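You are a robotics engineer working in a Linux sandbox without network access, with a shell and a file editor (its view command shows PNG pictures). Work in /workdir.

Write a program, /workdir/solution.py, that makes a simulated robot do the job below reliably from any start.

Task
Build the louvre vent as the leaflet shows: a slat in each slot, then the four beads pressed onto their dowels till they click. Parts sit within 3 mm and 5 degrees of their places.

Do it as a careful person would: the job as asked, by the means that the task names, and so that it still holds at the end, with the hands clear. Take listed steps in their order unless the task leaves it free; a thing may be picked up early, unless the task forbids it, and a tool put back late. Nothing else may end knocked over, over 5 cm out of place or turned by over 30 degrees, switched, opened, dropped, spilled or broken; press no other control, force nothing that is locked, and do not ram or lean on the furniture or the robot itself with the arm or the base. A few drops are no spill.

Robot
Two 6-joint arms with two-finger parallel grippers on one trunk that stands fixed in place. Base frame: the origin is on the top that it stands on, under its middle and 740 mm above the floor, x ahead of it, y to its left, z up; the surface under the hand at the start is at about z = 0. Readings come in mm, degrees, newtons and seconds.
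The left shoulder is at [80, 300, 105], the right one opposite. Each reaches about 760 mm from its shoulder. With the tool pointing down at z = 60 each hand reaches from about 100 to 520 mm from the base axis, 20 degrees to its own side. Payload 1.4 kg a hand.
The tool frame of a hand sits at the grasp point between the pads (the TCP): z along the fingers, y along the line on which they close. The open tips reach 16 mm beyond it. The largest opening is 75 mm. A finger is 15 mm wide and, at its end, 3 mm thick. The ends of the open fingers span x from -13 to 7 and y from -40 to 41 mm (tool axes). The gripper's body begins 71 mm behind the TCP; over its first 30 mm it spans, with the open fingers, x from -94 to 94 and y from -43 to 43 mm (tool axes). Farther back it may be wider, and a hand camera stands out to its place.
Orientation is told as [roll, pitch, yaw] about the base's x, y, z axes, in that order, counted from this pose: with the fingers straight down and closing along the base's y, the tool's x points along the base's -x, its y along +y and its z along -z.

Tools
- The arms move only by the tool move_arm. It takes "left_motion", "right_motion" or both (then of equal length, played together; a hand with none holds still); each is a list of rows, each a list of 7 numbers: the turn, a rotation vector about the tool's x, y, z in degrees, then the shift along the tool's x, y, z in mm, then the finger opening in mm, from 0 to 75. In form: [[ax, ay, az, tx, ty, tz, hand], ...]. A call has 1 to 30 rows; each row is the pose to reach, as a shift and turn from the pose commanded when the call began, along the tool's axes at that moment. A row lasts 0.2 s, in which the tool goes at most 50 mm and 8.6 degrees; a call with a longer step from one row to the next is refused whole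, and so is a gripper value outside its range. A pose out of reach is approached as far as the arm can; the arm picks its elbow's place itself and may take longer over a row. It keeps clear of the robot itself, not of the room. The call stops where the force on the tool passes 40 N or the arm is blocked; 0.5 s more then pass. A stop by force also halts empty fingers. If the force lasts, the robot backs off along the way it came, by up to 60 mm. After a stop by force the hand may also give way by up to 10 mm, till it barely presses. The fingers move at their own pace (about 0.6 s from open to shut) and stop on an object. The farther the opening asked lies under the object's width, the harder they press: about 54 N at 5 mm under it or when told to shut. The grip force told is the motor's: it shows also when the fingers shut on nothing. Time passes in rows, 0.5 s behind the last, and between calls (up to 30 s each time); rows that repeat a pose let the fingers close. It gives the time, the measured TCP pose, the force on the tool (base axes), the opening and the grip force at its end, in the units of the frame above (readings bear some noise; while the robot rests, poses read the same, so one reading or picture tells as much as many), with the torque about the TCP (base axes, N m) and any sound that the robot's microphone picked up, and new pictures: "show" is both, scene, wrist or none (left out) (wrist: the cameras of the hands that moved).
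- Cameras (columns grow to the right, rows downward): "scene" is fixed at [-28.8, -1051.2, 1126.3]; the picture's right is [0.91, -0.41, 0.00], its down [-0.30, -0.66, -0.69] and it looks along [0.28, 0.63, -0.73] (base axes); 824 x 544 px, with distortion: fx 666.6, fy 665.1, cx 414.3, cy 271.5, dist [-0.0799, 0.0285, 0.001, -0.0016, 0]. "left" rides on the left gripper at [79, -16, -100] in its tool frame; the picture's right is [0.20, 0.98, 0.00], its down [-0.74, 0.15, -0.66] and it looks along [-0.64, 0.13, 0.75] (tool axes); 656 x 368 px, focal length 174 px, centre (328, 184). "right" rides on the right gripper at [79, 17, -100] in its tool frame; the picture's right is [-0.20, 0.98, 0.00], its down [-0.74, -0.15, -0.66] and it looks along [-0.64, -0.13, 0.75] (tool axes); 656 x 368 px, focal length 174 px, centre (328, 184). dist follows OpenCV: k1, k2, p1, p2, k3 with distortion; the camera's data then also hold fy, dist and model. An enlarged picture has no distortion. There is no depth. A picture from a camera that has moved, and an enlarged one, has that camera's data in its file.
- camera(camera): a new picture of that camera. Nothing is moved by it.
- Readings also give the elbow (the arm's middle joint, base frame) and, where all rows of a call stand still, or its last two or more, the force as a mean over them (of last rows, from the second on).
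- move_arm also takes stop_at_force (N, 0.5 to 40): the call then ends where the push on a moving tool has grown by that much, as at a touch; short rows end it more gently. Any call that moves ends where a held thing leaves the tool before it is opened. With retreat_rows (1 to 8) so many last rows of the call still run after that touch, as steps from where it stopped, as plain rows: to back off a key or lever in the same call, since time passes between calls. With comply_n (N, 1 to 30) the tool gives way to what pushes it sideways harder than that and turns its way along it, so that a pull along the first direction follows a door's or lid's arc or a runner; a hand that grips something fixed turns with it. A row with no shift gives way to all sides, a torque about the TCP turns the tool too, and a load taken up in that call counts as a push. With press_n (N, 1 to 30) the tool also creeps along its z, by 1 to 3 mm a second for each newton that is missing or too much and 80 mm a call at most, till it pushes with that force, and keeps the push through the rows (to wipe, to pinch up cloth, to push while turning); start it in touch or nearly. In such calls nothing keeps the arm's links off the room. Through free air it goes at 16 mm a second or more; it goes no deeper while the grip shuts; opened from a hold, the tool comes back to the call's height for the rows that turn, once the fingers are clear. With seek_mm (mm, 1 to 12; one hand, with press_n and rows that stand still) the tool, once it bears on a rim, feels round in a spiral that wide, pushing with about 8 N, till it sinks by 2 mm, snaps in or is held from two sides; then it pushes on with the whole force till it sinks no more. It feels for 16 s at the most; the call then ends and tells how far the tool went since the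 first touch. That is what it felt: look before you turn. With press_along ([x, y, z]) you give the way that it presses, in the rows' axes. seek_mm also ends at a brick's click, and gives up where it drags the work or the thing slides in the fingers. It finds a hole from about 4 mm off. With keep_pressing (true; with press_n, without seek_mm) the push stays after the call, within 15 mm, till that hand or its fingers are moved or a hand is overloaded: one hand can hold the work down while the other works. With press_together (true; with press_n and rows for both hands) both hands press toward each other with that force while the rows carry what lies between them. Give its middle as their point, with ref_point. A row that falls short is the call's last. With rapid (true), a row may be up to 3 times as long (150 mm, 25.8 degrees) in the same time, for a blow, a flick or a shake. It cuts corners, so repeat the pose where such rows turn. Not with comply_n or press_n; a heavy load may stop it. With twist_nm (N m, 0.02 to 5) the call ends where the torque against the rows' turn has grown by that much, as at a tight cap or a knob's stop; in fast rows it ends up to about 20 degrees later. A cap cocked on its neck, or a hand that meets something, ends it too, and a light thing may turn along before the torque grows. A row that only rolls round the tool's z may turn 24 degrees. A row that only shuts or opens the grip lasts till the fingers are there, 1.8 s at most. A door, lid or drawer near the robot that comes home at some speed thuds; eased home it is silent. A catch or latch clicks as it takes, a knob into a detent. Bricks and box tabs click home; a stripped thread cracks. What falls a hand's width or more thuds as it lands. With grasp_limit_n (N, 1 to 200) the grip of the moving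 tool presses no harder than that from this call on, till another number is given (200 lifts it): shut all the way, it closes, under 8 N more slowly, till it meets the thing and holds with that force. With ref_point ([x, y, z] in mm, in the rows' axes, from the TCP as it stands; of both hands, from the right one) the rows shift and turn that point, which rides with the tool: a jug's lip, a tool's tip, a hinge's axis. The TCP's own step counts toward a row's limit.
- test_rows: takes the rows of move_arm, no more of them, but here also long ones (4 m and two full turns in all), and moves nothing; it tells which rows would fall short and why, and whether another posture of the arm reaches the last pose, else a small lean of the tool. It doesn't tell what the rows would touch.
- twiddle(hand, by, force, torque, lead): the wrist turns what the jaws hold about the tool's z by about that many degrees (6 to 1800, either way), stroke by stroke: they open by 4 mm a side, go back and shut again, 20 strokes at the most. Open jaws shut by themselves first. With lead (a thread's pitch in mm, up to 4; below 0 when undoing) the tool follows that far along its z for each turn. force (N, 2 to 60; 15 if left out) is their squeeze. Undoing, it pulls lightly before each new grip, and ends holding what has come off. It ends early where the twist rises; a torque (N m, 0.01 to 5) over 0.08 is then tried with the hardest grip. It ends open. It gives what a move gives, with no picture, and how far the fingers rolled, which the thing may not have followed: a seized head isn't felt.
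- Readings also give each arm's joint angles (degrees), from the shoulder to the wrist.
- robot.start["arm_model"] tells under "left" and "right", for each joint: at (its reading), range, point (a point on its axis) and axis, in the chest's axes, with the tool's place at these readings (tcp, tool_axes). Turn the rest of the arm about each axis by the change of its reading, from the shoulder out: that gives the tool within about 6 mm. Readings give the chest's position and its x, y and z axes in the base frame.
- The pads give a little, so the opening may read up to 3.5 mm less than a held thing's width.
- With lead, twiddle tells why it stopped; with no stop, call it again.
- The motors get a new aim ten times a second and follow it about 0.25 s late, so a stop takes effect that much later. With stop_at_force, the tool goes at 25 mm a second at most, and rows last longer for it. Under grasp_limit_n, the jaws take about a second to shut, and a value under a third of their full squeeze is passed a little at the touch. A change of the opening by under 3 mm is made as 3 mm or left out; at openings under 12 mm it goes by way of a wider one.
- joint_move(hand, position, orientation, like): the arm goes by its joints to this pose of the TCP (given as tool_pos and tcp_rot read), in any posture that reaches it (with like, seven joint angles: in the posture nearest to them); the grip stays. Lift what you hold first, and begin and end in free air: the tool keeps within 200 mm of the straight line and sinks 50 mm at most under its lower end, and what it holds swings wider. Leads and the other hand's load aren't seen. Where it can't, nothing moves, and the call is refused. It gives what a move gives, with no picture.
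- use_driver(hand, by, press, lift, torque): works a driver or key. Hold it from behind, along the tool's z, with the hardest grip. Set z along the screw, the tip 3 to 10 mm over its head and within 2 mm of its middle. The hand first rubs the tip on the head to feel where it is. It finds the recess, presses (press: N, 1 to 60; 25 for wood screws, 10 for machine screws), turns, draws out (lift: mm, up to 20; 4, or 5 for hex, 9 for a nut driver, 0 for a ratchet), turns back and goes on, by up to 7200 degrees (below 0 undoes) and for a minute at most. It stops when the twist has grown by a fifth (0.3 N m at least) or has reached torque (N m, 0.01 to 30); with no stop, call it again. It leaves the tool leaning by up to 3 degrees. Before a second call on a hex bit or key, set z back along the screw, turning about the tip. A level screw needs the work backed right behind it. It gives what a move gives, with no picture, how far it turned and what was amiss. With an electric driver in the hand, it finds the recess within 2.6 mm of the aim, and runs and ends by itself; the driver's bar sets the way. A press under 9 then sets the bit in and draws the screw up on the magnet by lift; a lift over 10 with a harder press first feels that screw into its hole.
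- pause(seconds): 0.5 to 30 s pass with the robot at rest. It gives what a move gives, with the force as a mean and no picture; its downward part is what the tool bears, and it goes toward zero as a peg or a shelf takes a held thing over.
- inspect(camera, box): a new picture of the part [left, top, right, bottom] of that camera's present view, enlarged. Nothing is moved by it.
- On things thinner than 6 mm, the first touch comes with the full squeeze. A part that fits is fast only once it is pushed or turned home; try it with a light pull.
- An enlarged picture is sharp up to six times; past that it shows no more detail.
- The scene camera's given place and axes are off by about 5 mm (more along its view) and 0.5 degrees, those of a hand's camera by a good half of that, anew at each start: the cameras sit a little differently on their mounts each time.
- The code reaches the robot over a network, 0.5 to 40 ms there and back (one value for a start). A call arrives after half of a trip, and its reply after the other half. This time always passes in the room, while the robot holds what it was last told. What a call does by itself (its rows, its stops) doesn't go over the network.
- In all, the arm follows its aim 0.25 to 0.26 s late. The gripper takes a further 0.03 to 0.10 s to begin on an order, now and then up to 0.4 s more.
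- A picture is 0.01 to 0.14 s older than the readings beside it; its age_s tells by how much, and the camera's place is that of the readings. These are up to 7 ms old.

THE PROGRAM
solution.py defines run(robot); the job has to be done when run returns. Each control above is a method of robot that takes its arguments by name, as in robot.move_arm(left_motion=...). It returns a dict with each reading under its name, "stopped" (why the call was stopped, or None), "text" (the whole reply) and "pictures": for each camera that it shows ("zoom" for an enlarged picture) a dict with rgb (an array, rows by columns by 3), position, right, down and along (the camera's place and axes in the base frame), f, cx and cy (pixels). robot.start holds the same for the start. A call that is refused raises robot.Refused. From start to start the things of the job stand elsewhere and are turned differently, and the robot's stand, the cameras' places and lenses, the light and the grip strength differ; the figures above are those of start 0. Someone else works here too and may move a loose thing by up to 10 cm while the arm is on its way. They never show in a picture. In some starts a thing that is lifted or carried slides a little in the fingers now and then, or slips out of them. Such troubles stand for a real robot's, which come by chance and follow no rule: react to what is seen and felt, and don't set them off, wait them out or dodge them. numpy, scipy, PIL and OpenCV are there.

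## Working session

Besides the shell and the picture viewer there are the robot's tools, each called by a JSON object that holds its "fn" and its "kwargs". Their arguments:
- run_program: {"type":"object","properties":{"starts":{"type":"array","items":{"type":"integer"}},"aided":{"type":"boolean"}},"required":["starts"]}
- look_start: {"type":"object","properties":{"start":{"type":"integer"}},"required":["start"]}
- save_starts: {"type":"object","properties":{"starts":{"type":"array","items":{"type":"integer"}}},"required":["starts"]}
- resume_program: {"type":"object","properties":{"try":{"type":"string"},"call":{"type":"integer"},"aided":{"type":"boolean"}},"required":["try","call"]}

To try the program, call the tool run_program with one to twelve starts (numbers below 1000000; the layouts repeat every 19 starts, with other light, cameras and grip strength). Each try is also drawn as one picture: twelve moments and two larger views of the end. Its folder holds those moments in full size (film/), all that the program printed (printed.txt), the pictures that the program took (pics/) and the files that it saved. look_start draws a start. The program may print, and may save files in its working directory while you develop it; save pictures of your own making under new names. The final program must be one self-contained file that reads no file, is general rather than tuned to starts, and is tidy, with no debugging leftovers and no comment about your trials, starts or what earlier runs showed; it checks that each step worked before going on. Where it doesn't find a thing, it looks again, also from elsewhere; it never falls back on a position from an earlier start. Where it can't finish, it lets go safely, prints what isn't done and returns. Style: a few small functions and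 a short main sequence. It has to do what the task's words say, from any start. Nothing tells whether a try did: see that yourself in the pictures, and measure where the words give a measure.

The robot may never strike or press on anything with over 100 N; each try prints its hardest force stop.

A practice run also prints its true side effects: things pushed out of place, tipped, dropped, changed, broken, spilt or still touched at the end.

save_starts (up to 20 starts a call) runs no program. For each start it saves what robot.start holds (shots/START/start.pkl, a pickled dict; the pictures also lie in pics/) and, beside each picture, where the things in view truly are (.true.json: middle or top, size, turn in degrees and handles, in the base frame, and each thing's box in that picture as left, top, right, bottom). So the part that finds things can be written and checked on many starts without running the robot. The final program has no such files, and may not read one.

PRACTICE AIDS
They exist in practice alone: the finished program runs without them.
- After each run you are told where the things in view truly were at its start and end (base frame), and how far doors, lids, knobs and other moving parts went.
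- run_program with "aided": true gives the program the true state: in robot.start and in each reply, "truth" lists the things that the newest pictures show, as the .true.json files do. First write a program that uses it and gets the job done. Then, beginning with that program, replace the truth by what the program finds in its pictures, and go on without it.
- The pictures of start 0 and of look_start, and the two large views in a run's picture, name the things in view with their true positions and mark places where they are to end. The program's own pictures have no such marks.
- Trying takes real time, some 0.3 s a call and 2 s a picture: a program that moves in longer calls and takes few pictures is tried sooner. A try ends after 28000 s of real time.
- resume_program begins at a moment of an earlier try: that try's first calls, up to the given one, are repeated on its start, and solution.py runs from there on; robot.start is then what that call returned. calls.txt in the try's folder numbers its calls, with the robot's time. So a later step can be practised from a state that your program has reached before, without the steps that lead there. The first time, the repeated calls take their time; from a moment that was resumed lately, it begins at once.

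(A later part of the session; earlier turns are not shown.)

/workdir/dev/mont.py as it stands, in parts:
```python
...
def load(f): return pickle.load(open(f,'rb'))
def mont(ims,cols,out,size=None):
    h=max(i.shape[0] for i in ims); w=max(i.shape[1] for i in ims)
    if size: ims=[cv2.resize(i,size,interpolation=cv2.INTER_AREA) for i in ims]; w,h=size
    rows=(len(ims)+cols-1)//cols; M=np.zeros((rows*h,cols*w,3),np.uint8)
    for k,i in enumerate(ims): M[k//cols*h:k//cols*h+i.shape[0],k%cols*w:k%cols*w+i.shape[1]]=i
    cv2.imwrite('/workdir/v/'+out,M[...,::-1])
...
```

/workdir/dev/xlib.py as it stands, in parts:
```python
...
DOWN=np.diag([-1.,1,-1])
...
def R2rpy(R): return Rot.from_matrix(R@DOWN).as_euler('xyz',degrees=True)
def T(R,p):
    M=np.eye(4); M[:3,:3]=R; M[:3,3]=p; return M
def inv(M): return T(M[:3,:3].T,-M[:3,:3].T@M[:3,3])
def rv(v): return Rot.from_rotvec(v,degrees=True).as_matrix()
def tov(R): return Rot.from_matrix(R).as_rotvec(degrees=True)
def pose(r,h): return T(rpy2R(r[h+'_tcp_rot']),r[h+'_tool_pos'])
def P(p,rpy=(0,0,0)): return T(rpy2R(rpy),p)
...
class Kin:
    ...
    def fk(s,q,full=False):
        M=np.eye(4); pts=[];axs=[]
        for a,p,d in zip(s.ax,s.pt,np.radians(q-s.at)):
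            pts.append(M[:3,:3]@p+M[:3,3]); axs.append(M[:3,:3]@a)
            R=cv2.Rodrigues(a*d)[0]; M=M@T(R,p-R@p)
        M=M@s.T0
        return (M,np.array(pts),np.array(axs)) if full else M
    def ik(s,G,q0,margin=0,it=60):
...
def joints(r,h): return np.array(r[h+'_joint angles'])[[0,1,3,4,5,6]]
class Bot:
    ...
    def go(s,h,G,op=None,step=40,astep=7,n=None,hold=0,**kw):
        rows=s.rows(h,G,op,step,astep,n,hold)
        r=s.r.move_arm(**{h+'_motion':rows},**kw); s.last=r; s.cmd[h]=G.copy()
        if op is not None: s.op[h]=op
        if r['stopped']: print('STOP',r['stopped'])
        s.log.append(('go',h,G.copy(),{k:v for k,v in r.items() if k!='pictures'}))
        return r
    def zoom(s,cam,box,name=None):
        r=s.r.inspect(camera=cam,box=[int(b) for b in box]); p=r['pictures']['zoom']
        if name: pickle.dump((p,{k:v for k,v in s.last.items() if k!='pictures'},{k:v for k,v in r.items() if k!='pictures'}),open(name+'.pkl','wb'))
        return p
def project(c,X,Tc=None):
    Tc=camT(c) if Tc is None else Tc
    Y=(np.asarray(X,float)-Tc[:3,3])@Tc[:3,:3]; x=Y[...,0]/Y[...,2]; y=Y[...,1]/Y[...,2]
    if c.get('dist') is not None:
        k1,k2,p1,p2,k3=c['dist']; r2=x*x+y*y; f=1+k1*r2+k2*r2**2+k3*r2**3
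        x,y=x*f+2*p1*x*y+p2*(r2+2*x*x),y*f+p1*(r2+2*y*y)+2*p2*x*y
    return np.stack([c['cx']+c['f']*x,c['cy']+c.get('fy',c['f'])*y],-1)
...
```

View /workdir/v/a.png

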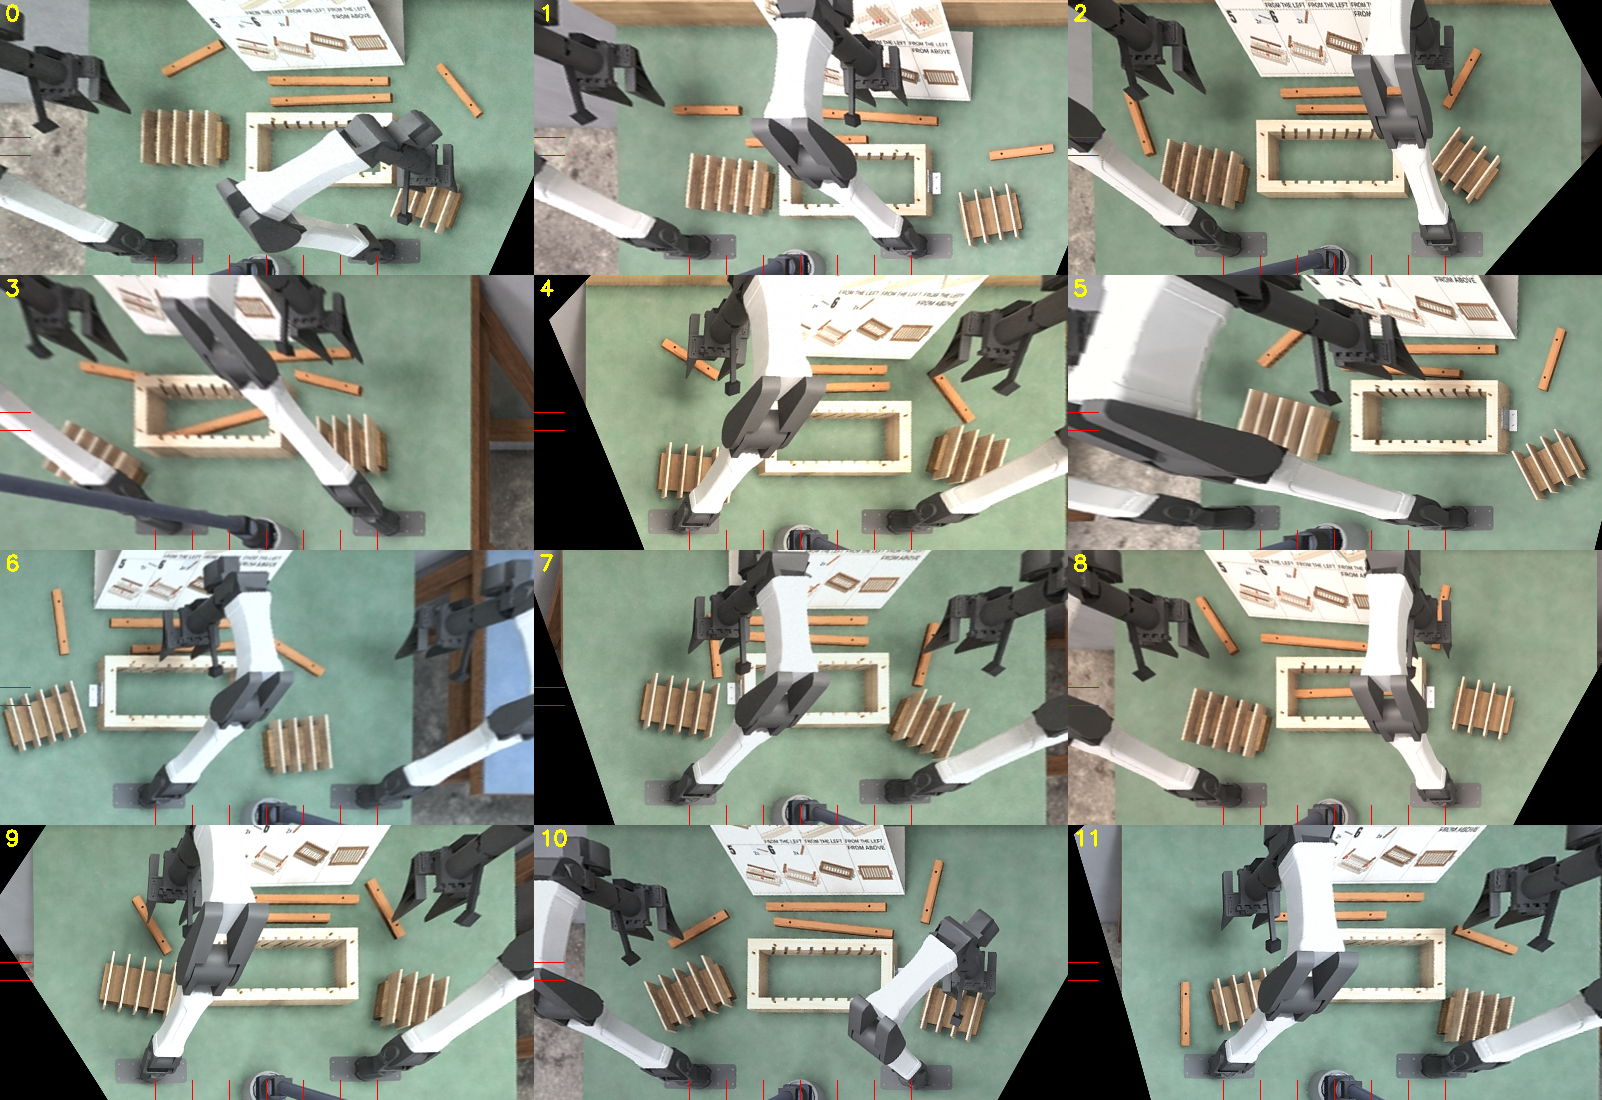

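View /workdir/v/b.png

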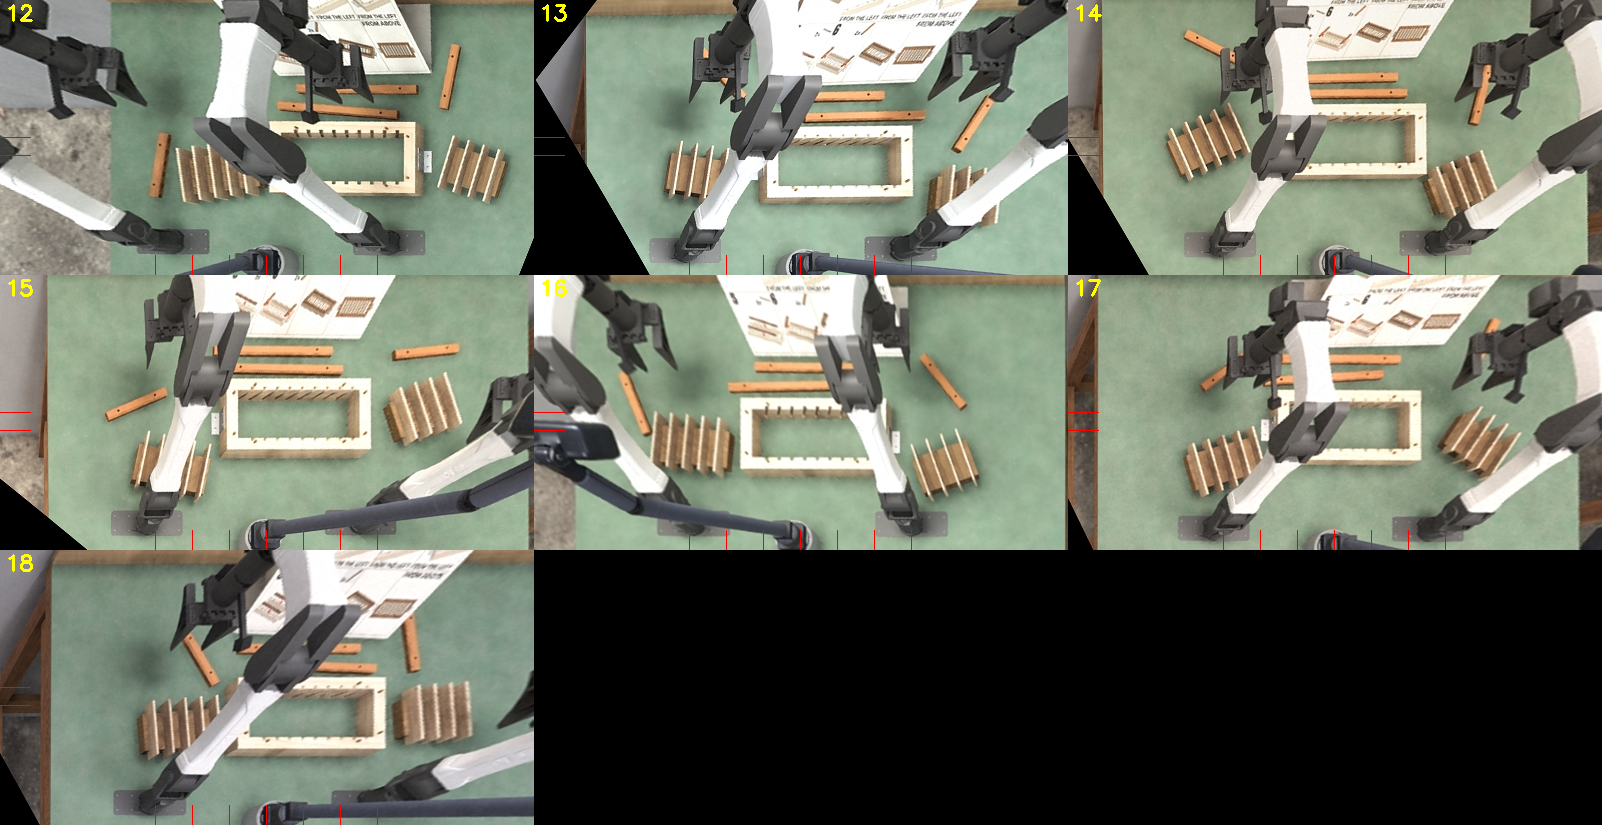

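```bash
cd /workdir/dev; cat > reach.py <<'E'
from xlib import *; from mont import load
s=load('../shots/2/start.pkl')
K={h:Kin(s,h) for h in('left','right')}
def solve(h,G):
    k=K[h]; sg=-1 if h=='left' else 1
    best=None
    w=G[:3,3]-G[:3,2]*150
    az=np.degrees(np.arctan2(w[1]-(300 if h=='left' else -300),w[0]-60))
    yaw=np.degrees(np.arctan2(-G[1,0],-G[0,0]))
    for q6 in (np.clip(sg*0+((az-yaw+180)%360-180)*sg,-110,110),):
        q,e=k.ik(G,[sg*az,35,75,70,90,q6])
        if best is None or e<best[1]: best=(q,e)
    q,e=best
    return q,e,np.min(np.minimum(q-k.lim[:,0],k.lim[:,1]-q))
if __name__=='__main__':
  for x in (235,290,345):
    for h in K:
      print(x,h)
      for a in (-15,0,15,30,45):
        row=''
        for y in range(-420,421,30):
            ok=99
            for z,dy in((45,0),(90,-30)):
                G=T(rv([35,0,0])@rv([0,-a,0])@DOWN,[x,y+dy,z])
                q,e,m=solve(h,G); ok=min(ok,m if e<.5 else -1)
            row+=' %2d'%ok if ok>=0 else '  .'
        print('%3d'%a,row)
  print('   ',''.join('%3d'%(y//10) for y in range(-420,421,30)))
E
time python3 reach.py
```

```text
235 left
-15   .  .  .  .  .  .  .  .  .  .  .  .  .  .  .  .  .  .  .  .  .  .  .  .  1  3  6 10 13
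  0   .  .  .  .  .  .  .  .  .  .  .  .  .  .  .  .  .  .  .  .  .  0  3  6  9 12 16 20 25
 15   .  .  .  .  .  .  .  .  .  .  .  .  .  .  .  .  .  .  .  1  4  7 10 14 17 21 26 27 25
 30   .  .  .  .  .  .  .  .  .  .  .  .  .  .  .  .  .  0  4  8 11 14 18 21 25 21 18 15 14
 45   .  .  .  .  .  .  .  .  .  .  .  .  .  .  .  .  3  7 11 15 18 21 25 20 15 10  7  5  4
235 right
-15   .  .  .  .  1  3  6 10 14 18 22 26 30 34 37 40 42 43 43 42 41 38 34 17  .  .  .  .  .
  0   .  0  3  6  9 12 16 20 25 31 36 39 41 44 48 52 56 57 56 54 53 51 49 45 30  .  .  .  .
 15   4  7 10 14 17 21 26 27 25 25 26 27 30 33 38 42 48 52 51 49 47 46 45 44 43 23  .  .  .
 30  11 14 18 21 25 21 18 15 14 14 15 18 21 25 30 35 41 47 46 45 44 43 42 41 40 40  .  .  .
 45  18 22 25 20 15 10  7  5  4  5  7 10 14 19 24 30 37 43 42 41 40 40 39 38 38 37  .  .  .
290 left
-15   .  .  .  .  .  .  .  .  .  .  .  .  .  .  .  .  .  .  .  .  .  .  .  .  .  1  4  8 11
  0   .  .  .  .  .  .  .  .  .  .  .  .  .  .  .  .  .  .  .  .  .  0  3  6 10 14 18 22 26
 15   .  .  .  .  .  .  .  .  .  .  .  .  .  .  .  .  .  .  .  2  7 11 15 19 23 27 32 37 35
 30   .  .  .  .  .  .  .  .  .  .  .  .  .  .  .  .  .  4  9 14 18 23 27 32 32 28 25 22 22
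 45   .  .  .  .  .  .  .  .  .  .  .  .  .  .  .  6 12 17 23 28 33 33 28 22 17 13 10  9  9
290 right
-15   .  .  .  .  .  1  4  8 11 14 18 21 25 28 30 32 33 34 34 33 31 26  .  .  .  .  .  .  .
  0   .  0  3  7 10 14 18 22 26 31 35 39 43 46 48 50 51 52 51 50 49 46 42 30  .  .  .  .  .
 15   7 11 15 19 23 27 32 37 35 35 36 37 40 43 47 51 56 58 56 54 53 51 50 49 34  .  .  .  .
 30  18 23 27 32 32 28 25 22 22 22 23 25 28 32 36 41 47 53 52 50 49 48 47 46 45 23  .  .  .
 45  33 33 28 22 17 13 10  9  9 10 12 15 19 23 29 34 40 46 49 48 47 46 45 44 43 36  .  .  .
345 left
-15   .  .  .  .  .  .  .  .  .  .  .  .  .  .  .  .  .  .  .  .  .  .  .  .  .  .  0  3  6
  0   .  .  .  .  .  .  .  .  .  .  .  .  .  .  .  .  .  .  .  .  .  .  1  5  9 13 17 21 25
 15   .  .  .  .  .  .  .  .  .  .  .  .  .  .  .  .  .  .  .  2  7 12 17 21 26 30 35 39 44
 30   .  .  .  .  .  .  .  .  .  .  .  .  .  .  .  .  0  7 13 19 24 29 34 39 40 37 34 32 32
 45   .  .  .  .  .  .  .  .  .  .  .  .  .  .  5 13 20 27 33 33 34 35 33 28 24 21 18 17 17
345 right
-15   .  .  .  .  .  .  0  3  6  9 12 15 18 20 22 23 24 23 22 19  .  .  .  .  .  .  .  .  .
  0   .  .  1  5  9 13 17 21 25 28 32 36 39 41 43 44 45 45 44 43 40 36 10  .  .  .  .  .  .
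 15   7 12 17 21 26 30 35 39 44 47 47 49 51 54 57 62 62 62 61 59 57 54 50 35  .  .  .  .  .
 30  24 29 34 39 40 37 34 32 31 32 33 35 38 41 45 50 55 59 57 55 54 52 51 50 35  .  .  .  .
 45  34 35 33 28 24 21 18 17 17 18 20 23 27 31 36 41 47 52 55 53 52 51 50 49 48  .  .  .  .
    -42-39-36-33-30-27-24-21-18-15-12 -9 -6 -3  0  3  6  9 12 15 18 21 24 27 30 33 36 39 42
real	0m6.477s
user	0m6.620s
sys	0m0.044s
```

```bash
cd /workdir; cat >> dev/xlib.py <<'E'
def seed(h,G):
    sg=-1 if h=='left' else 1
    w=G[:3,3]-G[:3,2]*150-G[:3,0]*43
    az=np.degrees(np.arctan2(w[1]+sg*300,w[0]-60)); yaw=np.degrees(np.arctan2(-G[1,0],-G[0,0]))
    return np.array([sg*az,35,75,70,90,np.clip(((az-yaw+180)%360-180)*sg,-110,110)])
class Bot2(Bot):
    def __init__(s,robot):
        super().__init__(robot); s.K={h:Kin(robot.start,h) for h in s.cmd}; s.n=0
    def jgo(s,h,G,op=None,hold=1,**kw):
        k=s.K[h]; q0,_=k.ik(s.cmd[h],joints(s.last,h)); q1,e=k.ik(G,seed(h,G),margin=1)
        if e>.5: print('UNREACHABLE',h,G[:3,3],R2rpy(G[:3,:3]),e,q1); return None
        op=s.op[h] if op is None else op
        for n in range(1,200):
            Ps=[k.fk(q0+(q1-q0)*i/n) for i in range(n+1)]
            D=[inv(a)@b for a,b in zip(Ps,Ps[1:])]
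            if max(np.linalg.norm(d[:3,3]) for d in D)<40 and max(np.linalg.norm(tov(d[:3,:3])) for d in D)<6.5: break
        Ps=Ps[1:]+[Ps[-1]]*hold
        while Ps:
            c,Ps=Ps[:20],Ps[20:]
            rows=[[*map(float,tov((inv(s.cmd[h])@p)[:3,:3])),*map(float,(inv(s.cmd[h])@p)[:3,3]),float(op)] for p in c]
            r=s.r.move_arm(**{h+'_motion':rows},**kw); s.last=r; s.cmd[h]=c[-1]; s.op[h]=op
            if r['stopped']: print('STOP',r['stopped'])
        s.log.append(('jgo',h,G.copy(),{k:v for k,v in r.items() if k!='pictures'}))
        return r
    def err(s,h):
        M=pose(s.last,h); return np.r_[M[:3,3]-s.cmd[h][:3,3],tov(M[:3,:3]@s.cmd[h][:3,:3].T)]
    def shot(s,cam,name,box=None):
        if box is not None: return s.zoom(cam,box,name)
        r=s.r.camera(camera=cam); p=r['pictures'][cam]
        pickle.dump((p,{k:v for k,v in s.last.items() if k!='pictures'},{k:v for k,v in r.items() if k!='pictures'}),open(name+'.pkl','wb'))
        return p
E
cat > solution.py <<'E'
import sys; sys.path.insert(0,'/workdir/dev')
from xlib import *
def run(robot):
    b=Bot2(robot); t0=time.time()
    sc=robot.start['pictures']['scene']; th=robot.start['truth']
    pickle.dump(robot.start,open('start.pkl','wb'))
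    h='right'
    for op in (75,50,25,6,0):
        b.go(h,b.cmd[h],op=op,hold=4); print(b.last['right_opening'])
        b.shot(h,'fing%d'%op,[164,130,492,314])
    b.go(h,b.cmd[h],op=75,hold=4)
    b.jgo('left',P([200,520,140],[0,0,55]))
    fx,fy=295,0
    k=0
    for p,rpy in [([fx,fy-150,110],[0,0,0]),([fx,fy-120,75],[35,0,0]),([fx,fy-20,75],[35,0,0]),([fx,fy+100,75],[35,-15,0]),([fx+20,fy-60,90],[10,-25,0]),([fx+60,fy-100,80],[0,0,80]),([fx-40,fy-30,80],[0,0,90]),([fx+30,fy-170,110],[0,0,45]),([fx+100,fy-100,110],[0,0,30])]:
        r=b.jgo(h,P(p,rpy),hold=2)
        if r is None: continue
        print(k,b.err(h),b.last['right_wrist_force'],joints(b.last,h),time.time()-t0)
        b.shot(h,'w%d'%k); b.shot(h,'wz%d'%k,[164,0,492,184])
        u=project(sc,np.array(p)+[0,0,50]); b.shot('scene','s%d'%k,[u[0]-100,u[1]-66,u[0]+100,u[1]+66]); k+=1
    b.jgo(h,P([fx,fy-120,90],[35,0,0]),hold=2)
    for ax in range(6):
        print('axis',ax)
        base=b.cmd[h].copy()
        for d in (1,2,3,4,6,4,3,2,1,0,-1,-2,-4,0):
            G=base.copy()
            if ax<3: G[ax,3]+=d
            else: G[:3,:3]=rv(np.eye(3)[ax-3]*d*.4)@G[:3,:3]
            b.go(h,G); M=pose(b.last,h)
            print(d,np.r_[M[:3,3]-base[:3,3],tov(M[:3,:3]@base[:3,:3].T)],joints(b.last,h),b.last['right_wrist_force'],b.last['time_s'])
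    print(time.time()-t0)
E
```

```text
(no output)
```

{"fn": "run_program", "kwargs": {"starts": [2], "aided": true}}

```text
start 2: the program ran to its end; ended at 95 s after 133 calls; force stops 2, the hardest at 61 N; side effects: none; picture: runs/005_start2/film.png
truly, at the start (base frame, mm): louvre slat middle [256.0, 434.0, 28.0], turned -101.0 degrees; louvre slat middle [248.0, 393.0, 28.0], turned -101.0 degrees; louvre slat middle [240.0, 351.0, 28.0], turned -101.0 degrees; louvre slat middle [232.0, 310.0, 28.0], turned -101.0 degrees; louvre slat middle [224.0, 269.0, 28.0], turned -101.0 degrees; louvre slat middle [302.0, -302.0, 28.0], turned -126.0 degrees; louvre slat middle [278.0, -335.0, 28.0], turned -126.0 degrees; louvre slat middle [253.0, -369.0, 28.0], turned -126.0 degrees; louvre slat middle [228.0, -403.0, 28.0], turned -126.0 degrees; long bead middle [431.0, -56.0, 6.0], turned -90.0 degrees; short bead middle [389.0, 539.0, 6.0], turned -72.0 degrees; long bead middle [478.0, -14.0, 6.0], turned -88.0 degrees; short bead middle [515.0, -343.0, 6.0], turned 61.0 degrees; slat holder middle [265.0, -352.0, 11.0], turned -126.0 degrees; slat holder middle [240.0, 351.0, 11.0], turned -101.0 degrees; leaflet middle [618.0, -1.0, 133.0], turned -89.0 degrees
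truly, at the end (base frame, mm): louvre slat middle [256.0, 434.0, 28.0], turned -101.0 degrees; louvre slat middle [248.0, 393.0, 28.0], turned -101.0 degrees; louvre slat middle [240.0, 351.0, 28.0], turned -101.0 degrees; louvre slat middle [232.0, 310.0, 28.0], turned -101.0 degrees; louvre slat middle [224.0, 269.0, 28.0], turned -101.0 degrees; louvre slat middle [302.0, -302.0, 28.0], turned -126.0 degrees; louvre slat middle [278.0, -335.0, 28.0], turned -126.0 degrees; louvre slat middle [253.0, -369.0, 28.0], turned -126.0 degrees; louvre slat middle [228.0, -403.0, 28.0], turned -126.0 degrees; long bead middle [431.0, -56.0, 6.0], turned -90.0 degrees; short bead middle [389.0, 539.0, 6.0], turned -72.0 degrees; long bead middle [478.0, -14.0, 6.0], turned -88.0 degrees; short bead middle [515.0, -343.0, 6.0], turned 61.0 degrees; slat holder middle [265.0, -352.0, 11.0], turned -126.0 degrees; slat holder middle [240.0, 351.0, 11.0], turned -101.0 degrees; leaflet middle [618.0, -1.0, 133.0], turned -89.0 degrees
24.7  -115.1     8.2   -24.64   10.76   41.76] [ 15.9  18.5  96.9  87.4  82.6 -22.5] [0.2, -0.2, -2.0] 79.0
2 [ -24.7  -115.5     9.3   -24.63   10.46   41.63] [ 15.8  18.1  96.9  87.4  82.6 -22.5] [4.9, 1.0, -0.5] 79.7
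1 [ -24.7  -115.2     9.3   -24.63   10.46   41.63] [ 15.8  18.1  96.9  87.4  82.6 -22.5] [2.5, 0.2, 0.2] 80.5
0 [ -26.4  -116.1    10.7   -24.55   10.13   41.79] [ 15.8  17.5  97.3  87.4  82.6 -22.7] [4.2, 1.8, 0.7] 81.2
-1 [ -26.6  -116.2    10.7   -24.55   10.13   41.79] [ 15.8  17.5  97.4  87.4  82.6 -22.7] [4.5, 0.5, 0.9] 82.0
-2 [ -26.7  -116.4    10.4   -24.39    9.49   42.  ] [ 15.8  17.   97.8  87.   82.5 -23.1] [3.9, 0.6, 0.6] 82.7
-4 [ -26.5  -116.2    10.6   -23.79    8.94   41.96] [ 15.5  16.6  98.   86.7  82.  -23.6] [4.6, 0.8, 0.0] 83.5
0 [ -25.1  -115.8     9.    -23.91    9.     41.99] [ 15.6  17.   97.8  86.5  82.1 -23.5] [-4.5, -1.0, -0.4] 84.3
axis 5
1 [ -24.4  -115.3     9.3   -23.9     9.21   42.1 ] [ 15.7  17.3  97.5  86.7  82.1 -23.5] [-4.1, -1.4, -1.6] 85.0
2 [ -24.8  -115.1     9.6   -23.89    9.4    42.31] [ 15.8  17.4  97.4  87.   82.1 -23.6] [-4.2, -1.0, -1.2] 85.8
3 [ -24.7  -115.3     8.9   -23.91    9.7    42.44] [ 15.7  17.8  97.2  87.1  82.1 -23.7] [-3.8, -0.4, -1.7] 86.5
4 [ -25.   -114.7     8.9   -23.84    9.87   42.93] [ 16.   18.   97.1  87.3  82.1 -23.9] [-4.1, -1.6, -0.4] 87.2
6 [ -25.7  -113.8     8.8   -23.84    9.91   43.43] [ 16.3  18.1  97.1  87.4  82.2 -24. ] [-3.3, -1.7, -0.5] 88.0
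4 [ -25.2  -114.5     9.1   -23.81    9.94   43.23] [ 16.1  18.   97.1  87.4  82.2 -24. ] [-1.2, 1.2, -1.4] 88.7
3 [ -25.2  -114.9     9.1   -23.76    9.89   43.02] [ 15.9  18.   97.1  87.4  82.2 -24. ] [-1.3, -0.1, -1.1] 89.5
2 [ -25.2  -115.1     9.3   -23.75    9.91   42.92] [ 15.9  18.   97.1  87.4  82.1 -24. ] [3.4, 1.6, 0.1] 90.2
1 [ -25.3  -114.8     9.6   -23.91    9.87   42.75] [ 15.9  17.9  97.1  87.4  82.2 -23.8] [4.1, 1.8, -0.6] 91.0
0 [ -27.6  -116.4    10.2   -23.86    9.97   42.26] [ 15.6  17.3  97.7  87.3  82.1 -23.6] [4.4, 0.7, 1.4] 91.7
-1 [ -26.7  -116.2    10.    -23.87    9.76   42.15] [ 15.6  17.3  97.7  87.2  82.1 -23.5] [-1.6, 0.2, -1.3] 92.5
-2 [ -27.1  -116.4    10.4   -23.98    9.7    41.66] [ 15.5  17.   97.8  87.1  82.1 -23.1] [4.8, 2.0, 0.8] 93.2
-4 [ -27.2  -116.2    10.5   -24.13    9.52   41.08] [ 15.5  16.7  98.   86.8  82.1 -22.6] [4.0, 1.5, 0.0] 93.9
0 [ -24.8  -115.5     9.8   -24.12    9.38   41.26] [ 15.5  17.2  97.5  86.8  82.1 -22.7] [-4.8, -0.4, -0.8] 94.7
85.43495297431946
```

```bash
cd /workdir; cat runs/005_start2/printed.txt
```

```text
74.9
49.9
25.0
6.0
0.0
0 [-2.1  0.6 -0.8  0.2  0.8  0.3] [-1.3, -1.1, 0.0] [28.3 10.  97.4 73.1 89.5 28. ] 12.43357229232788
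1 [ -6.6  -14.3    0.4   -4.67   2.06  -1.52] [2.1, -13.0, 26.5] [ 16.3   3.4 118.4  49.9  60.7  20.6] 15.765197515487671
STOP stopped in row 3 (right hand): the force on the tool passed its limit at 52 N (the readings are from after the stop); the commanded pose is now the measured one
2 [  -6.9  -111.8    -1.4    -9.38    1.54   -1.58] [4.2, -4.3, 16.4] [ 19.1   3.8 116.7  51.1  65.7  23. ] 18.724292993545532
STOP stopped in row 3 (right hand): the force on the tool passed its limit at 61 N (the readings are from after the stop); the commanded pose is now the measured one
3 [ -14.7  -223.8   -13.1   -21.37   10.54   -0.12] [0.9, -3.6, 25.1] [ 28.5   3.7 116.   51.1  79.2  25.5] 21.348949193954468
4 [  -6.1  -213.29   24.7   -14.97   13.5    -0.74] [0.8, 1.5, -1.2] [  9.3  -4.9 110.8  63.6  96.2   5.3] 24.438082218170166
5 [  -9.18 -217.39   28.9   -14.84   13.13   -1.05] [-3.3, -0.7, -0.8] [ 11.3  19.3  91.4  85.4 101.7 -66. ] 28.236563444137573
6 [  -7.   -218.3    32.7   -15.95   13.05    0.03] [3.3, 1.4, 1.7] [ 31.9   4.3 109.1  86.2  96.5 -57. ] 31.720038652420044
7 [ -41.2  -121.3    15.2   -10.99   16.5    28.55] [-3.4, -1.7, -2.4] [ 18.5   8.1 101.8  87.2  99.6 -54. ] 34.52333664894104
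8 [ -88.1  -104.1   -15.    -12.17   16.96   28.59] [-5.5, -3.2, -0.5] [ 30.   24.2  88.8  86.4  97.  -27.7] 37.40447473526001
axis 0
1 [ -23.4  -115.1    10.1   -24.48    9.81   42.54] [ 16.   18.1  96.6  87.5  82.6 -23.3] [-1.7, -0.2, -1.3] 32.8
2 [ -23.3  -115.     10.1   -24.48    9.81   42.54] [ 16.   18.1  96.6  87.5  82.6 -23.3] [-1.4, -0.3, -2.0] 33.5
3 [ -21.6  -114.5    10.6   -24.48    9.49   42.51] [ 16.   18.2  96.2  87.5  82.6 -23.3] [-5.4, -3.0, -1.4] 34.3
4 [ -21.4  -114.1    10.2   -24.5     9.6    42.42] [ 16.1  18.4  96.1  87.4  82.6 -23.2] [-3.9, -1.8, -2.0] 35.0
6 [ -19.6  -112.4     9.5   -24.5     9.6    42.42] [ 16.3  18.8  95.6  87.4  82.5 -23. ] [-4.3, -1.9, -1.1] 35.8
4 [ -19.7  -112.8     9.7   -24.46    9.53   42.31] [ 16.2  18.7  95.6  87.4  82.5 -23. ] [1.6, 0.4, -0.1] 36.5
3 [ -20.5  -113.7     9.4   -24.42    9.77   42.23] [ 16.   18.7  95.9  87.5  82.5 -23. ] [4.7, 2.0, 1.4] 37.3
2 [ -20.8  -114.1    10.2   -24.47    9.66   42.13] [ 16.   18.5  95.9  87.5  82.5 -23.1] [4.5, 1.2, -0.2] 38.0
1 [ -22.5  -114.5     9.8   -24.44    9.89   42.14] [ 15.9  18.3  96.4  87.5  82.5 -23.1] [3.9, 0.9, 0.6] 38.8
0 [ -22.4  -115.3    10.5   -24.39    9.82   42.03] [ 15.8  18.1  96.4  87.5  82.5 -23.1] [6.0, 2.1, -0.7] 39.5
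-1 [ -24.4  -115.6    10.4   -24.38   10.02   42.14] [ 15.8  17.8  96.9  87.5  82.5 -23.1] [4.1, 1.7, 0.2] 40.2
-2 [ -24.6  -116.4    11.2   -24.38    9.84   41.93] [ 15.7  17.6  96.9  87.5  82.5 -23.1] [5.2, 1.1, -0.1] 41.0
-4 [ -27.1  -117.4    12.1   -24.37    9.86   41.83] [ 15.5  17.1  97.4  87.5  82.5 -23.1] [3.4, 1.2, 0.3] 41.7
0 [ -23.6  -115.4    11.6   -24.42    9.59   42.02] [ 15.8  17.6  96.7  87.5  82.5 -23.1] [-3.2, -1.3, -1.1] 42.5
axis 1
1 [ -23.6  -115.2    11.6   -24.42    9.59   42.02] [ 15.8  17.6  96.7  87.5  82.5 -23.1] [1.1, 0.3, 0.5] 43.2
2 [ -24.8  -114.9    11.3   -24.38    9.68   42.21] [ 16.   17.6  96.8  87.5  82.5 -23. ] [2.8, 0.4, 0.9] 44.0
3 [ -26.1  -114.7    10.9   -24.4     9.98   42.34] [ 16.1  17.6  97.2  87.5  82.5 -23. ] [4.1, 0.7, 0.3] 44.7
4 [ -26.1  -114.7    10.9   -24.4     9.98   42.34] [ 16.1  17.6  97.2  87.5  82.4 -23. ] [3.8, -0.3, 0.8] 45.4
6 [ -28.6  -113.6    10.7   -24.3    10.21   42.54] [ 16.5  17.4  97.6  87.5  82.3 -22.9] [4.2, 1.3, 0.3] 46.2
4 [ -27.7  -114.4    10.9   -24.33   10.14   42.24] [ 16.2  17.4  97.4  87.5  82.3 -22.9] [-1.9, -1.1, -1.6] 46.9
3 [ -27.5  -114.7    11.1   -24.33   10.14   42.24] [ 16.1  17.4  97.4  87.5  82.4 -22.9] [-1.2, -0.2, -0.9] 47.7
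2 [ -27.1  -114.9    11.2   -24.38   10.02   42.14] [ 16.1  17.4  97.3  87.5  82.4 -22.9] [-1.8, 1.0, -2.2] 48.4
1 [ -25.5  -115.1    11.9   -24.38    9.84   41.93] [ 15.9  17.4  97.   87.5  82.4 -22.9] [-4.0, -1.1, -1.7] 49.1
0 [ -24.9  -114.9    11.5   -24.35    9.74   41.92] [ 15.9  17.6  96.9  87.5  82.4 -22.9] [-5.0, -1.3, -0.9] 49.9
-1 [ -24.8  -115.     11.5   -24.35    9.74   41.92] [ 15.8  17.6  96.8  87.5  82.4 -22.9] [-4.5, -0.9, -0.5] 50.6
-2 [ -23.7  -116.1    11.4   -24.32    9.8    41.62] [ 15.6  17.7  96.7  87.5  82.4 -23. ] [-3.9, -0.8, -0.5] 51.4
-4 [ -22.8  -116.7    11.1   -24.28    9.7    41.61] [ 15.4  17.8  96.5  87.5  82.4 -23.1] [-4.6, -1.0, -1.4] 52.1
0 [ -23.2  -115.3    11.5   -24.32    9.64   41.91] [ 15.7  17.8  96.6  87.5  82.4 -23.1] [3.1, -0.2, 0.7] 52.9
axis 2
1 [ -23.3  -115.3    11.5   -24.32    9.64   41.91] [ 15.7  17.8  96.6  87.5  82.4 -23.1] [1.5, 0.5, 0.9] 53.6
2 [ -23.8  -114.2    11.4   -24.25    9.62   42.19] [ 16.   17.7  96.6  87.5  82.4 -23.1] [2.9, 1.1, 1.0] 54.4
3 [ -23.9  -114.2    11.4   -24.25    9.62   42.19] [ 16.   17.7  96.6  87.5  82.3 -23.1] [3.6, -0.3, 0.5] 55.1
4 [ -23.9  -114.2    11.4   -24.25    9.62   42.19] [ 16.   17.7  96.6  87.5  82.3 -23.1] [3.3, 0.4, 0.9] 55.8
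6 [ -24.1  -113.4    11.7   -24.26    9.6    42.29] [ 16.2  17.7  96.6  87.5  82.3 -23. ] [2.6, 0.5, -1.9] 56.6
4 [ -24.   -114.2    11.8   -24.25    9.62   42.19] [ 16.   17.7  96.6  87.6  82.4 -23.1] [1.4, 0.6, -0.3] 57.4
3 [ -24.5  -114.3    11.5   -24.29    9.72   42.2 ] [ 16.   17.7  96.7  87.6  82.3 -23.1] [4.0, -0.1, -0.3] 58.2
2 [ -25.4  -115.1    11.1   -24.25    9.96   42.12] [ 15.9  17.7  97.   87.6  82.4 -23.1] [3.3, 0.8, 1.2] 58.9
1 [ -26.1  -115.4    10.6   -24.22   10.19   42.13] [ 15.9  17.7  97.1  87.5  82.4 -23.1] [4.0, 0.6, 0.2] 59.7
0 [ -26.2  -115.5    10.3   -24.22   10.19   42.13] [ 15.9  17.7  97.2  87.5  82.4 -23.1] [2.1, 1.2, 1.7] 60.4
-1 [ -27.3  -116.2     8.9   -24.22   10.52   42.16] [ 15.8  17.7  97.6  87.3  82.4 -23.1] [3.2, 1.4, 1.2] 61.1
-2 [ -27.   -116.2     8.6   -24.18   10.44   42.05] [ 15.7  17.7  97.6  87.3  82.4 -23.1] [-1.9, 0.2, -0.4] 61.9
-4 [ -27.   -116.8     7.6   -24.26   10.42   41.96] [ 15.6  17.7  97.9  87.   82.4 -23.1] [1.9, 0.0, 0.3] 62.6
0 [ -25.3  -115.9     8.2   -24.24    9.98   42.02] [ 15.7  17.7  97.5  86.9  82.4 -23.1] [-0.6, -0.8, -1.5] 63.4
axis 3
1 [ -25.4  -115.7     8.7   -24.27    9.76   42.01] [ 15.8  17.6  97.6  86.9  82.4 -23.1] [3.4, 0.5, -0.9] 64.1
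2 [ -23.8  -116.6     9.    -23.81    9.69   41.34] [ 15.1  17.7  97.3  86.9  81.9 -23.2] [-3.6, 0.3, -0.3] 64.9
3 [ -24.   -116.1     9.    -23.69    9.63   41.32] [ 15.2  17.6  97.3  86.9  81.8 -23.2] [-2.3, -0.8, -0.2] 65.6
4 [ -24.   -116.1     9.3   -23.34    9.87   41.29] [ 15.   17.8  97.1  87.1  81.6 -23.3] [-4.5, -0.5, -1.1] 66.3
6 [ -24.3  -116.5     8.4   -22.61   10.25   41.21] [ 14.6  18.2  97.   87.3  81.  -23.8] [-2.4, 0.4, 0.3] 67.1
4 [ -24.5  -115.8     8.8   -22.64   10.19   41.51] [ 14.8  18.1  97.1  87.3  81.  -23.9] [4.3, 0.4, 0.6] 67.8
3 [ -25.2  -115.8     8.8   -22.55   10.23   41.5 ] [ 14.8  18.   97.2  87.4  81.  -23.8] [5.4, 1.1, 0.4] 68.6
2 [ -25.8  -114.5     9.1   -22.69   10.12   41.9 ] [ 15.3  17.9  97.2  87.3  81.1 -23.8] [4.9, -0.5, 0.7] 69.3
1 [ -26.6  -114.2     9.5   -22.98    9.99   42.03] [ 15.5  17.7  97.4  87.3  81.3 -23.7] [5.0, 0.2, 0.3] 70.1
0 [ -26.8  -115.1     9.8   -23.3     9.98   42.08] [ 15.5  17.6  97.5  87.3  81.6 -23.6] [4.3, -0.2, 0.9] 70.8
-1 [ -27.4  -115.1     9.9   -23.63    9.95   42.22] [ 15.7  17.4  97.6  87.3  81.8 -23.5] [5.4, 0.7, 0.1] 71.5
-2 [ -27.2  -115.3     9.9   -23.87    9.95   42.36] [ 15.9  17.4  97.5  87.3  82.1 -23.4] [0.1, -0.2, -1.3] 72.3
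-4 [ -27.   -115.2    10.1   -24.66    9.76   42.46] [ 16.2  17.3  97.6  87.2  82.7 -23. ] [2.8, 1.3, -1.0] 73.0
0 [ -25.8  -116.6    10.1   -24.49    9.78   42.04] [ 15.7  17.4  97.4  87.2  82.6 -23.1] [-2.9, -0.2, -1.1] 73.8
axis 4
1 [ -24.9  -117.      9.9   -24.46    9.84   41.75] [ 15.5  17.6  97.2  87.2  82.6 -23. ] [-4.4, -0.5, -1.8] 74.5
2 [ -23.4  -116.      8.9   -24.45   10.03   41.96] [ 15.7  18.1  96.8  87.2  82.6 -23. ] [-4.0, -0.6, -0.5] 75.3
3 [ -23.8  -116.1     9.2   -24.48   10.12   41.97] [ 15.7  18.1  96.8  87.3  82.6 -23. ] [-3.0, 0.3, -0.7] 76.0
4 [ -24.1  -115.      8.7   -24.65   10.42   41.83] [ 15.9  18.3  96.8  87.3  82.7 -22.6] [-2.5, -1.7, -0.1] 76.8
6 [ -24.1  -115.6     7.3   -24.66   10.88   41.67] [ 15.8  18.6  96.8  87.3  82.6 -22.4] [-1.1, 0.2, 1.0] 77.5
4 [ -24.4  -115.5     8.2   -24.64   10.76   41.76] [ 15.8  18.5  96.8  87.4  82.6 -22.5] [3.4, 0.5, -0.4] 78.2
3 [ -24.7  -115.1     8.2   -24.64   10.76   41.76] [ 15.9  18.5  96.9  87.4  82.6 -22.5] [0.2, -0.2, -2.0] 79.0
2 [ -24.7  -115.5     9.3   -24.63   10.46   41.63] [ 15.8  18.1  96.9  87.4  82.6 -22.5] [4.9, 1.0, -0.5] 79.7
1 [ -24.7  -115.2     9.3   -24.63   10.46   41.63] [ 15.8  18.1  96.9  87.4  82.6 -22.5] [2.5, 0.2, 0.2] 80.5
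0 [ -26.4  -116.1    10.7   -24.55   10.13   41.79] [ 15.8  17.5  97.3  87.4  82.6 -22.7] [4.2, 1.8, 0.7] 81.2
-1 [ -26.6  -116.2    10.7   -24.55   10.13   41.79] [ 15.8  17.5  97.4  87.4  82.6 -22.7] [4.5, 0.5, 0.9] 82.0
-2 [ -26.7  -116.4    10.4   -24.39    9.49   42.  ] [ 15.8  17.   97.8  87.   82.5 -23.1] [3.9, 0.6, 0.6] 82.7
-4 [ -26.5  -116.2    10.6   -23.79    8.94   41.96] [ 15.5  16.6  98.   86.7  82.  -23.6] [4.6, 0.8, 0.0] 83.5
0 [ -25.1  -115.8     9.    -23.91    9.     41.99] [ 15.6  17.   97.8  86.5  82.1 -23.5] [-4.5, -1.0, -0.4] 84.3
axis 5
1 [ -24.4  -115.3     9.3   -23.9     9.21   42.1 ] [ 15.7  17.3  97.5  86.7  82.1 -23.5] [-4.1, -1.4, -1.6] 85.0
2 [ -24.8  -115.1     9.6   -23.89    9.4    42.31] [ 15.8  17.4  97.4  87.   82.1 -23.6] [-4.2, -1.0, -1.2] 85.8
3 [ -24.7  -115.3     8.9   -23.91    9.7    42.44] [ 15.7  17.8  97.2  87.1  82.1 -23.7] [-3.8, -0.4, -1.7] 86.5
4 [ -25.   -114.7     8.9   -23.84    9.87   42.93] [ 16.   18.   97.1  87.3  82.1 -23.9] [-4.1, -1.6, -0.4] 87.2
6 [ -25.7  -113.8     8.8   -23.84    9.91   43.43] [ 16.3  18.1  97.1  87.4  82.2 -24. ] [-3.3, -1.7, -0.5] 88.0
4 [ -25.2  -114.5     9.1   -23.81    9.94   43.23] [ 16.1  18.   97.1  87.4  82.2 -24. ] [-1.2, 1.2, -1.4] 88.7
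3 [ -25.2  -114.9     9.1   -23.76    9.89   43.02] [ 15.9  18.   97.1  87.4  82.2 -24. ] [-1.3, -0.1, -1.1] 89.5
2 [ -25.2  -115.1     9.3   -23.75    9.91   42.92] [ 15.9  18.   97.1  87.4  82.1 -24. ] [3.4, 1.6, 0.1] 90.2
1 [ -25.3  -114.8     9.6   -23.91    9.87   42.75] [ 15.9  17.9  97.1  87.4  82.2 -23.8] [4.1, 1.8, -0.6] 91.0
0 [ -27.6  -116.4    10.2   -23.86    9.97   42.26] [ 15.6  17.3  97.7  87.3  82.1 -23.6] [4.4, 0.7, 1.4] 91.7
-1 [ -26.7  -116.2    10.    -23.87    9.76   42.15] [ 15.6  17.3  97.7  87.2  82.1 -23.5] [-1.6, 0.2, -1.3] 92.5
-2 [ -27.1  -116.4    10.4   -23.98    9.7    41.66] [ 15.5  17.   97.8  87.1  82.1 -23.1] [4.8, 2.0, 0.8] 93.2
-4 [ -27.2  -116.2    10.5   -24.13    9.52   41.08] [ 15.5  16.7  98.   86.8  82.1 -22.6] [4.0, 1.5, 0.0] 93.9
0 [ -24.8  -115.5     9.8   -24.12    9.38   41.26] [ 15.5  17.2  97.5  86.8  82.1 -22.7] [-4.8, -0.4, -0.8] 94.7
85.43495297431946
```

```bash
cd /workdir/dev; python3 -c "
from xlib import *; from mont import *
ims=[load(f'../runs/005_start2/{n}.pkl')[0]['rgb'] for n in ['s0','s1','w0','w1']]
mont(ims,2,'a.png',(760,480))
"
```

```text
(no output)
```

View /workdir/v/a.png

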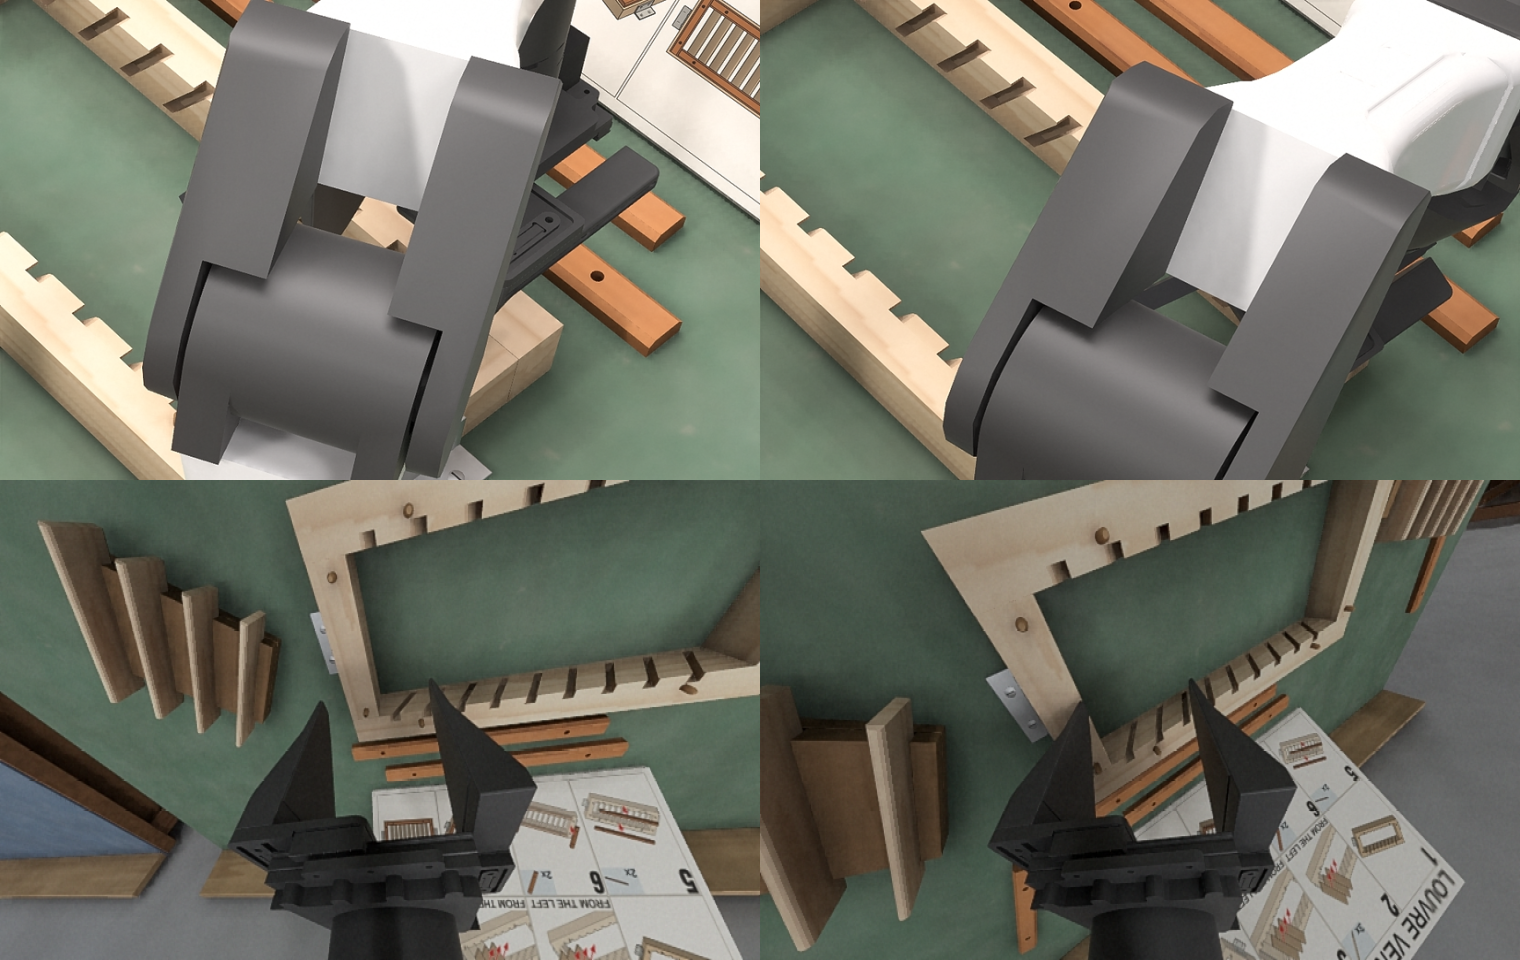

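```bash
cd /workdir/dev; python3 -c "
from xlib import *; from mont import *
ps=[load(f'../runs/005_start2/{n}.pkl')[0] for n in ['fing75','fing50','fing25','fing6']]
print({k:v for k,v in ps[0].items() if k!='rgb'})
ims=[(255*(p['rgb']/255.)**.6).astype('u1') for p in ps]
mont(ims,2,'a.png')
"
```

```text
{'position': array([ 320.1, -281.2,  230.8]), 'right': array([0.21, 0.98, 0.01]), 'down': array([ 0.73, -0.16,  0.66]), 'along': array([ 0.65, -0.13, -0.75]), 'f': 347.1, 'cx': 328.0, 'cy': 108.0, 'age_s': 0.075}
```

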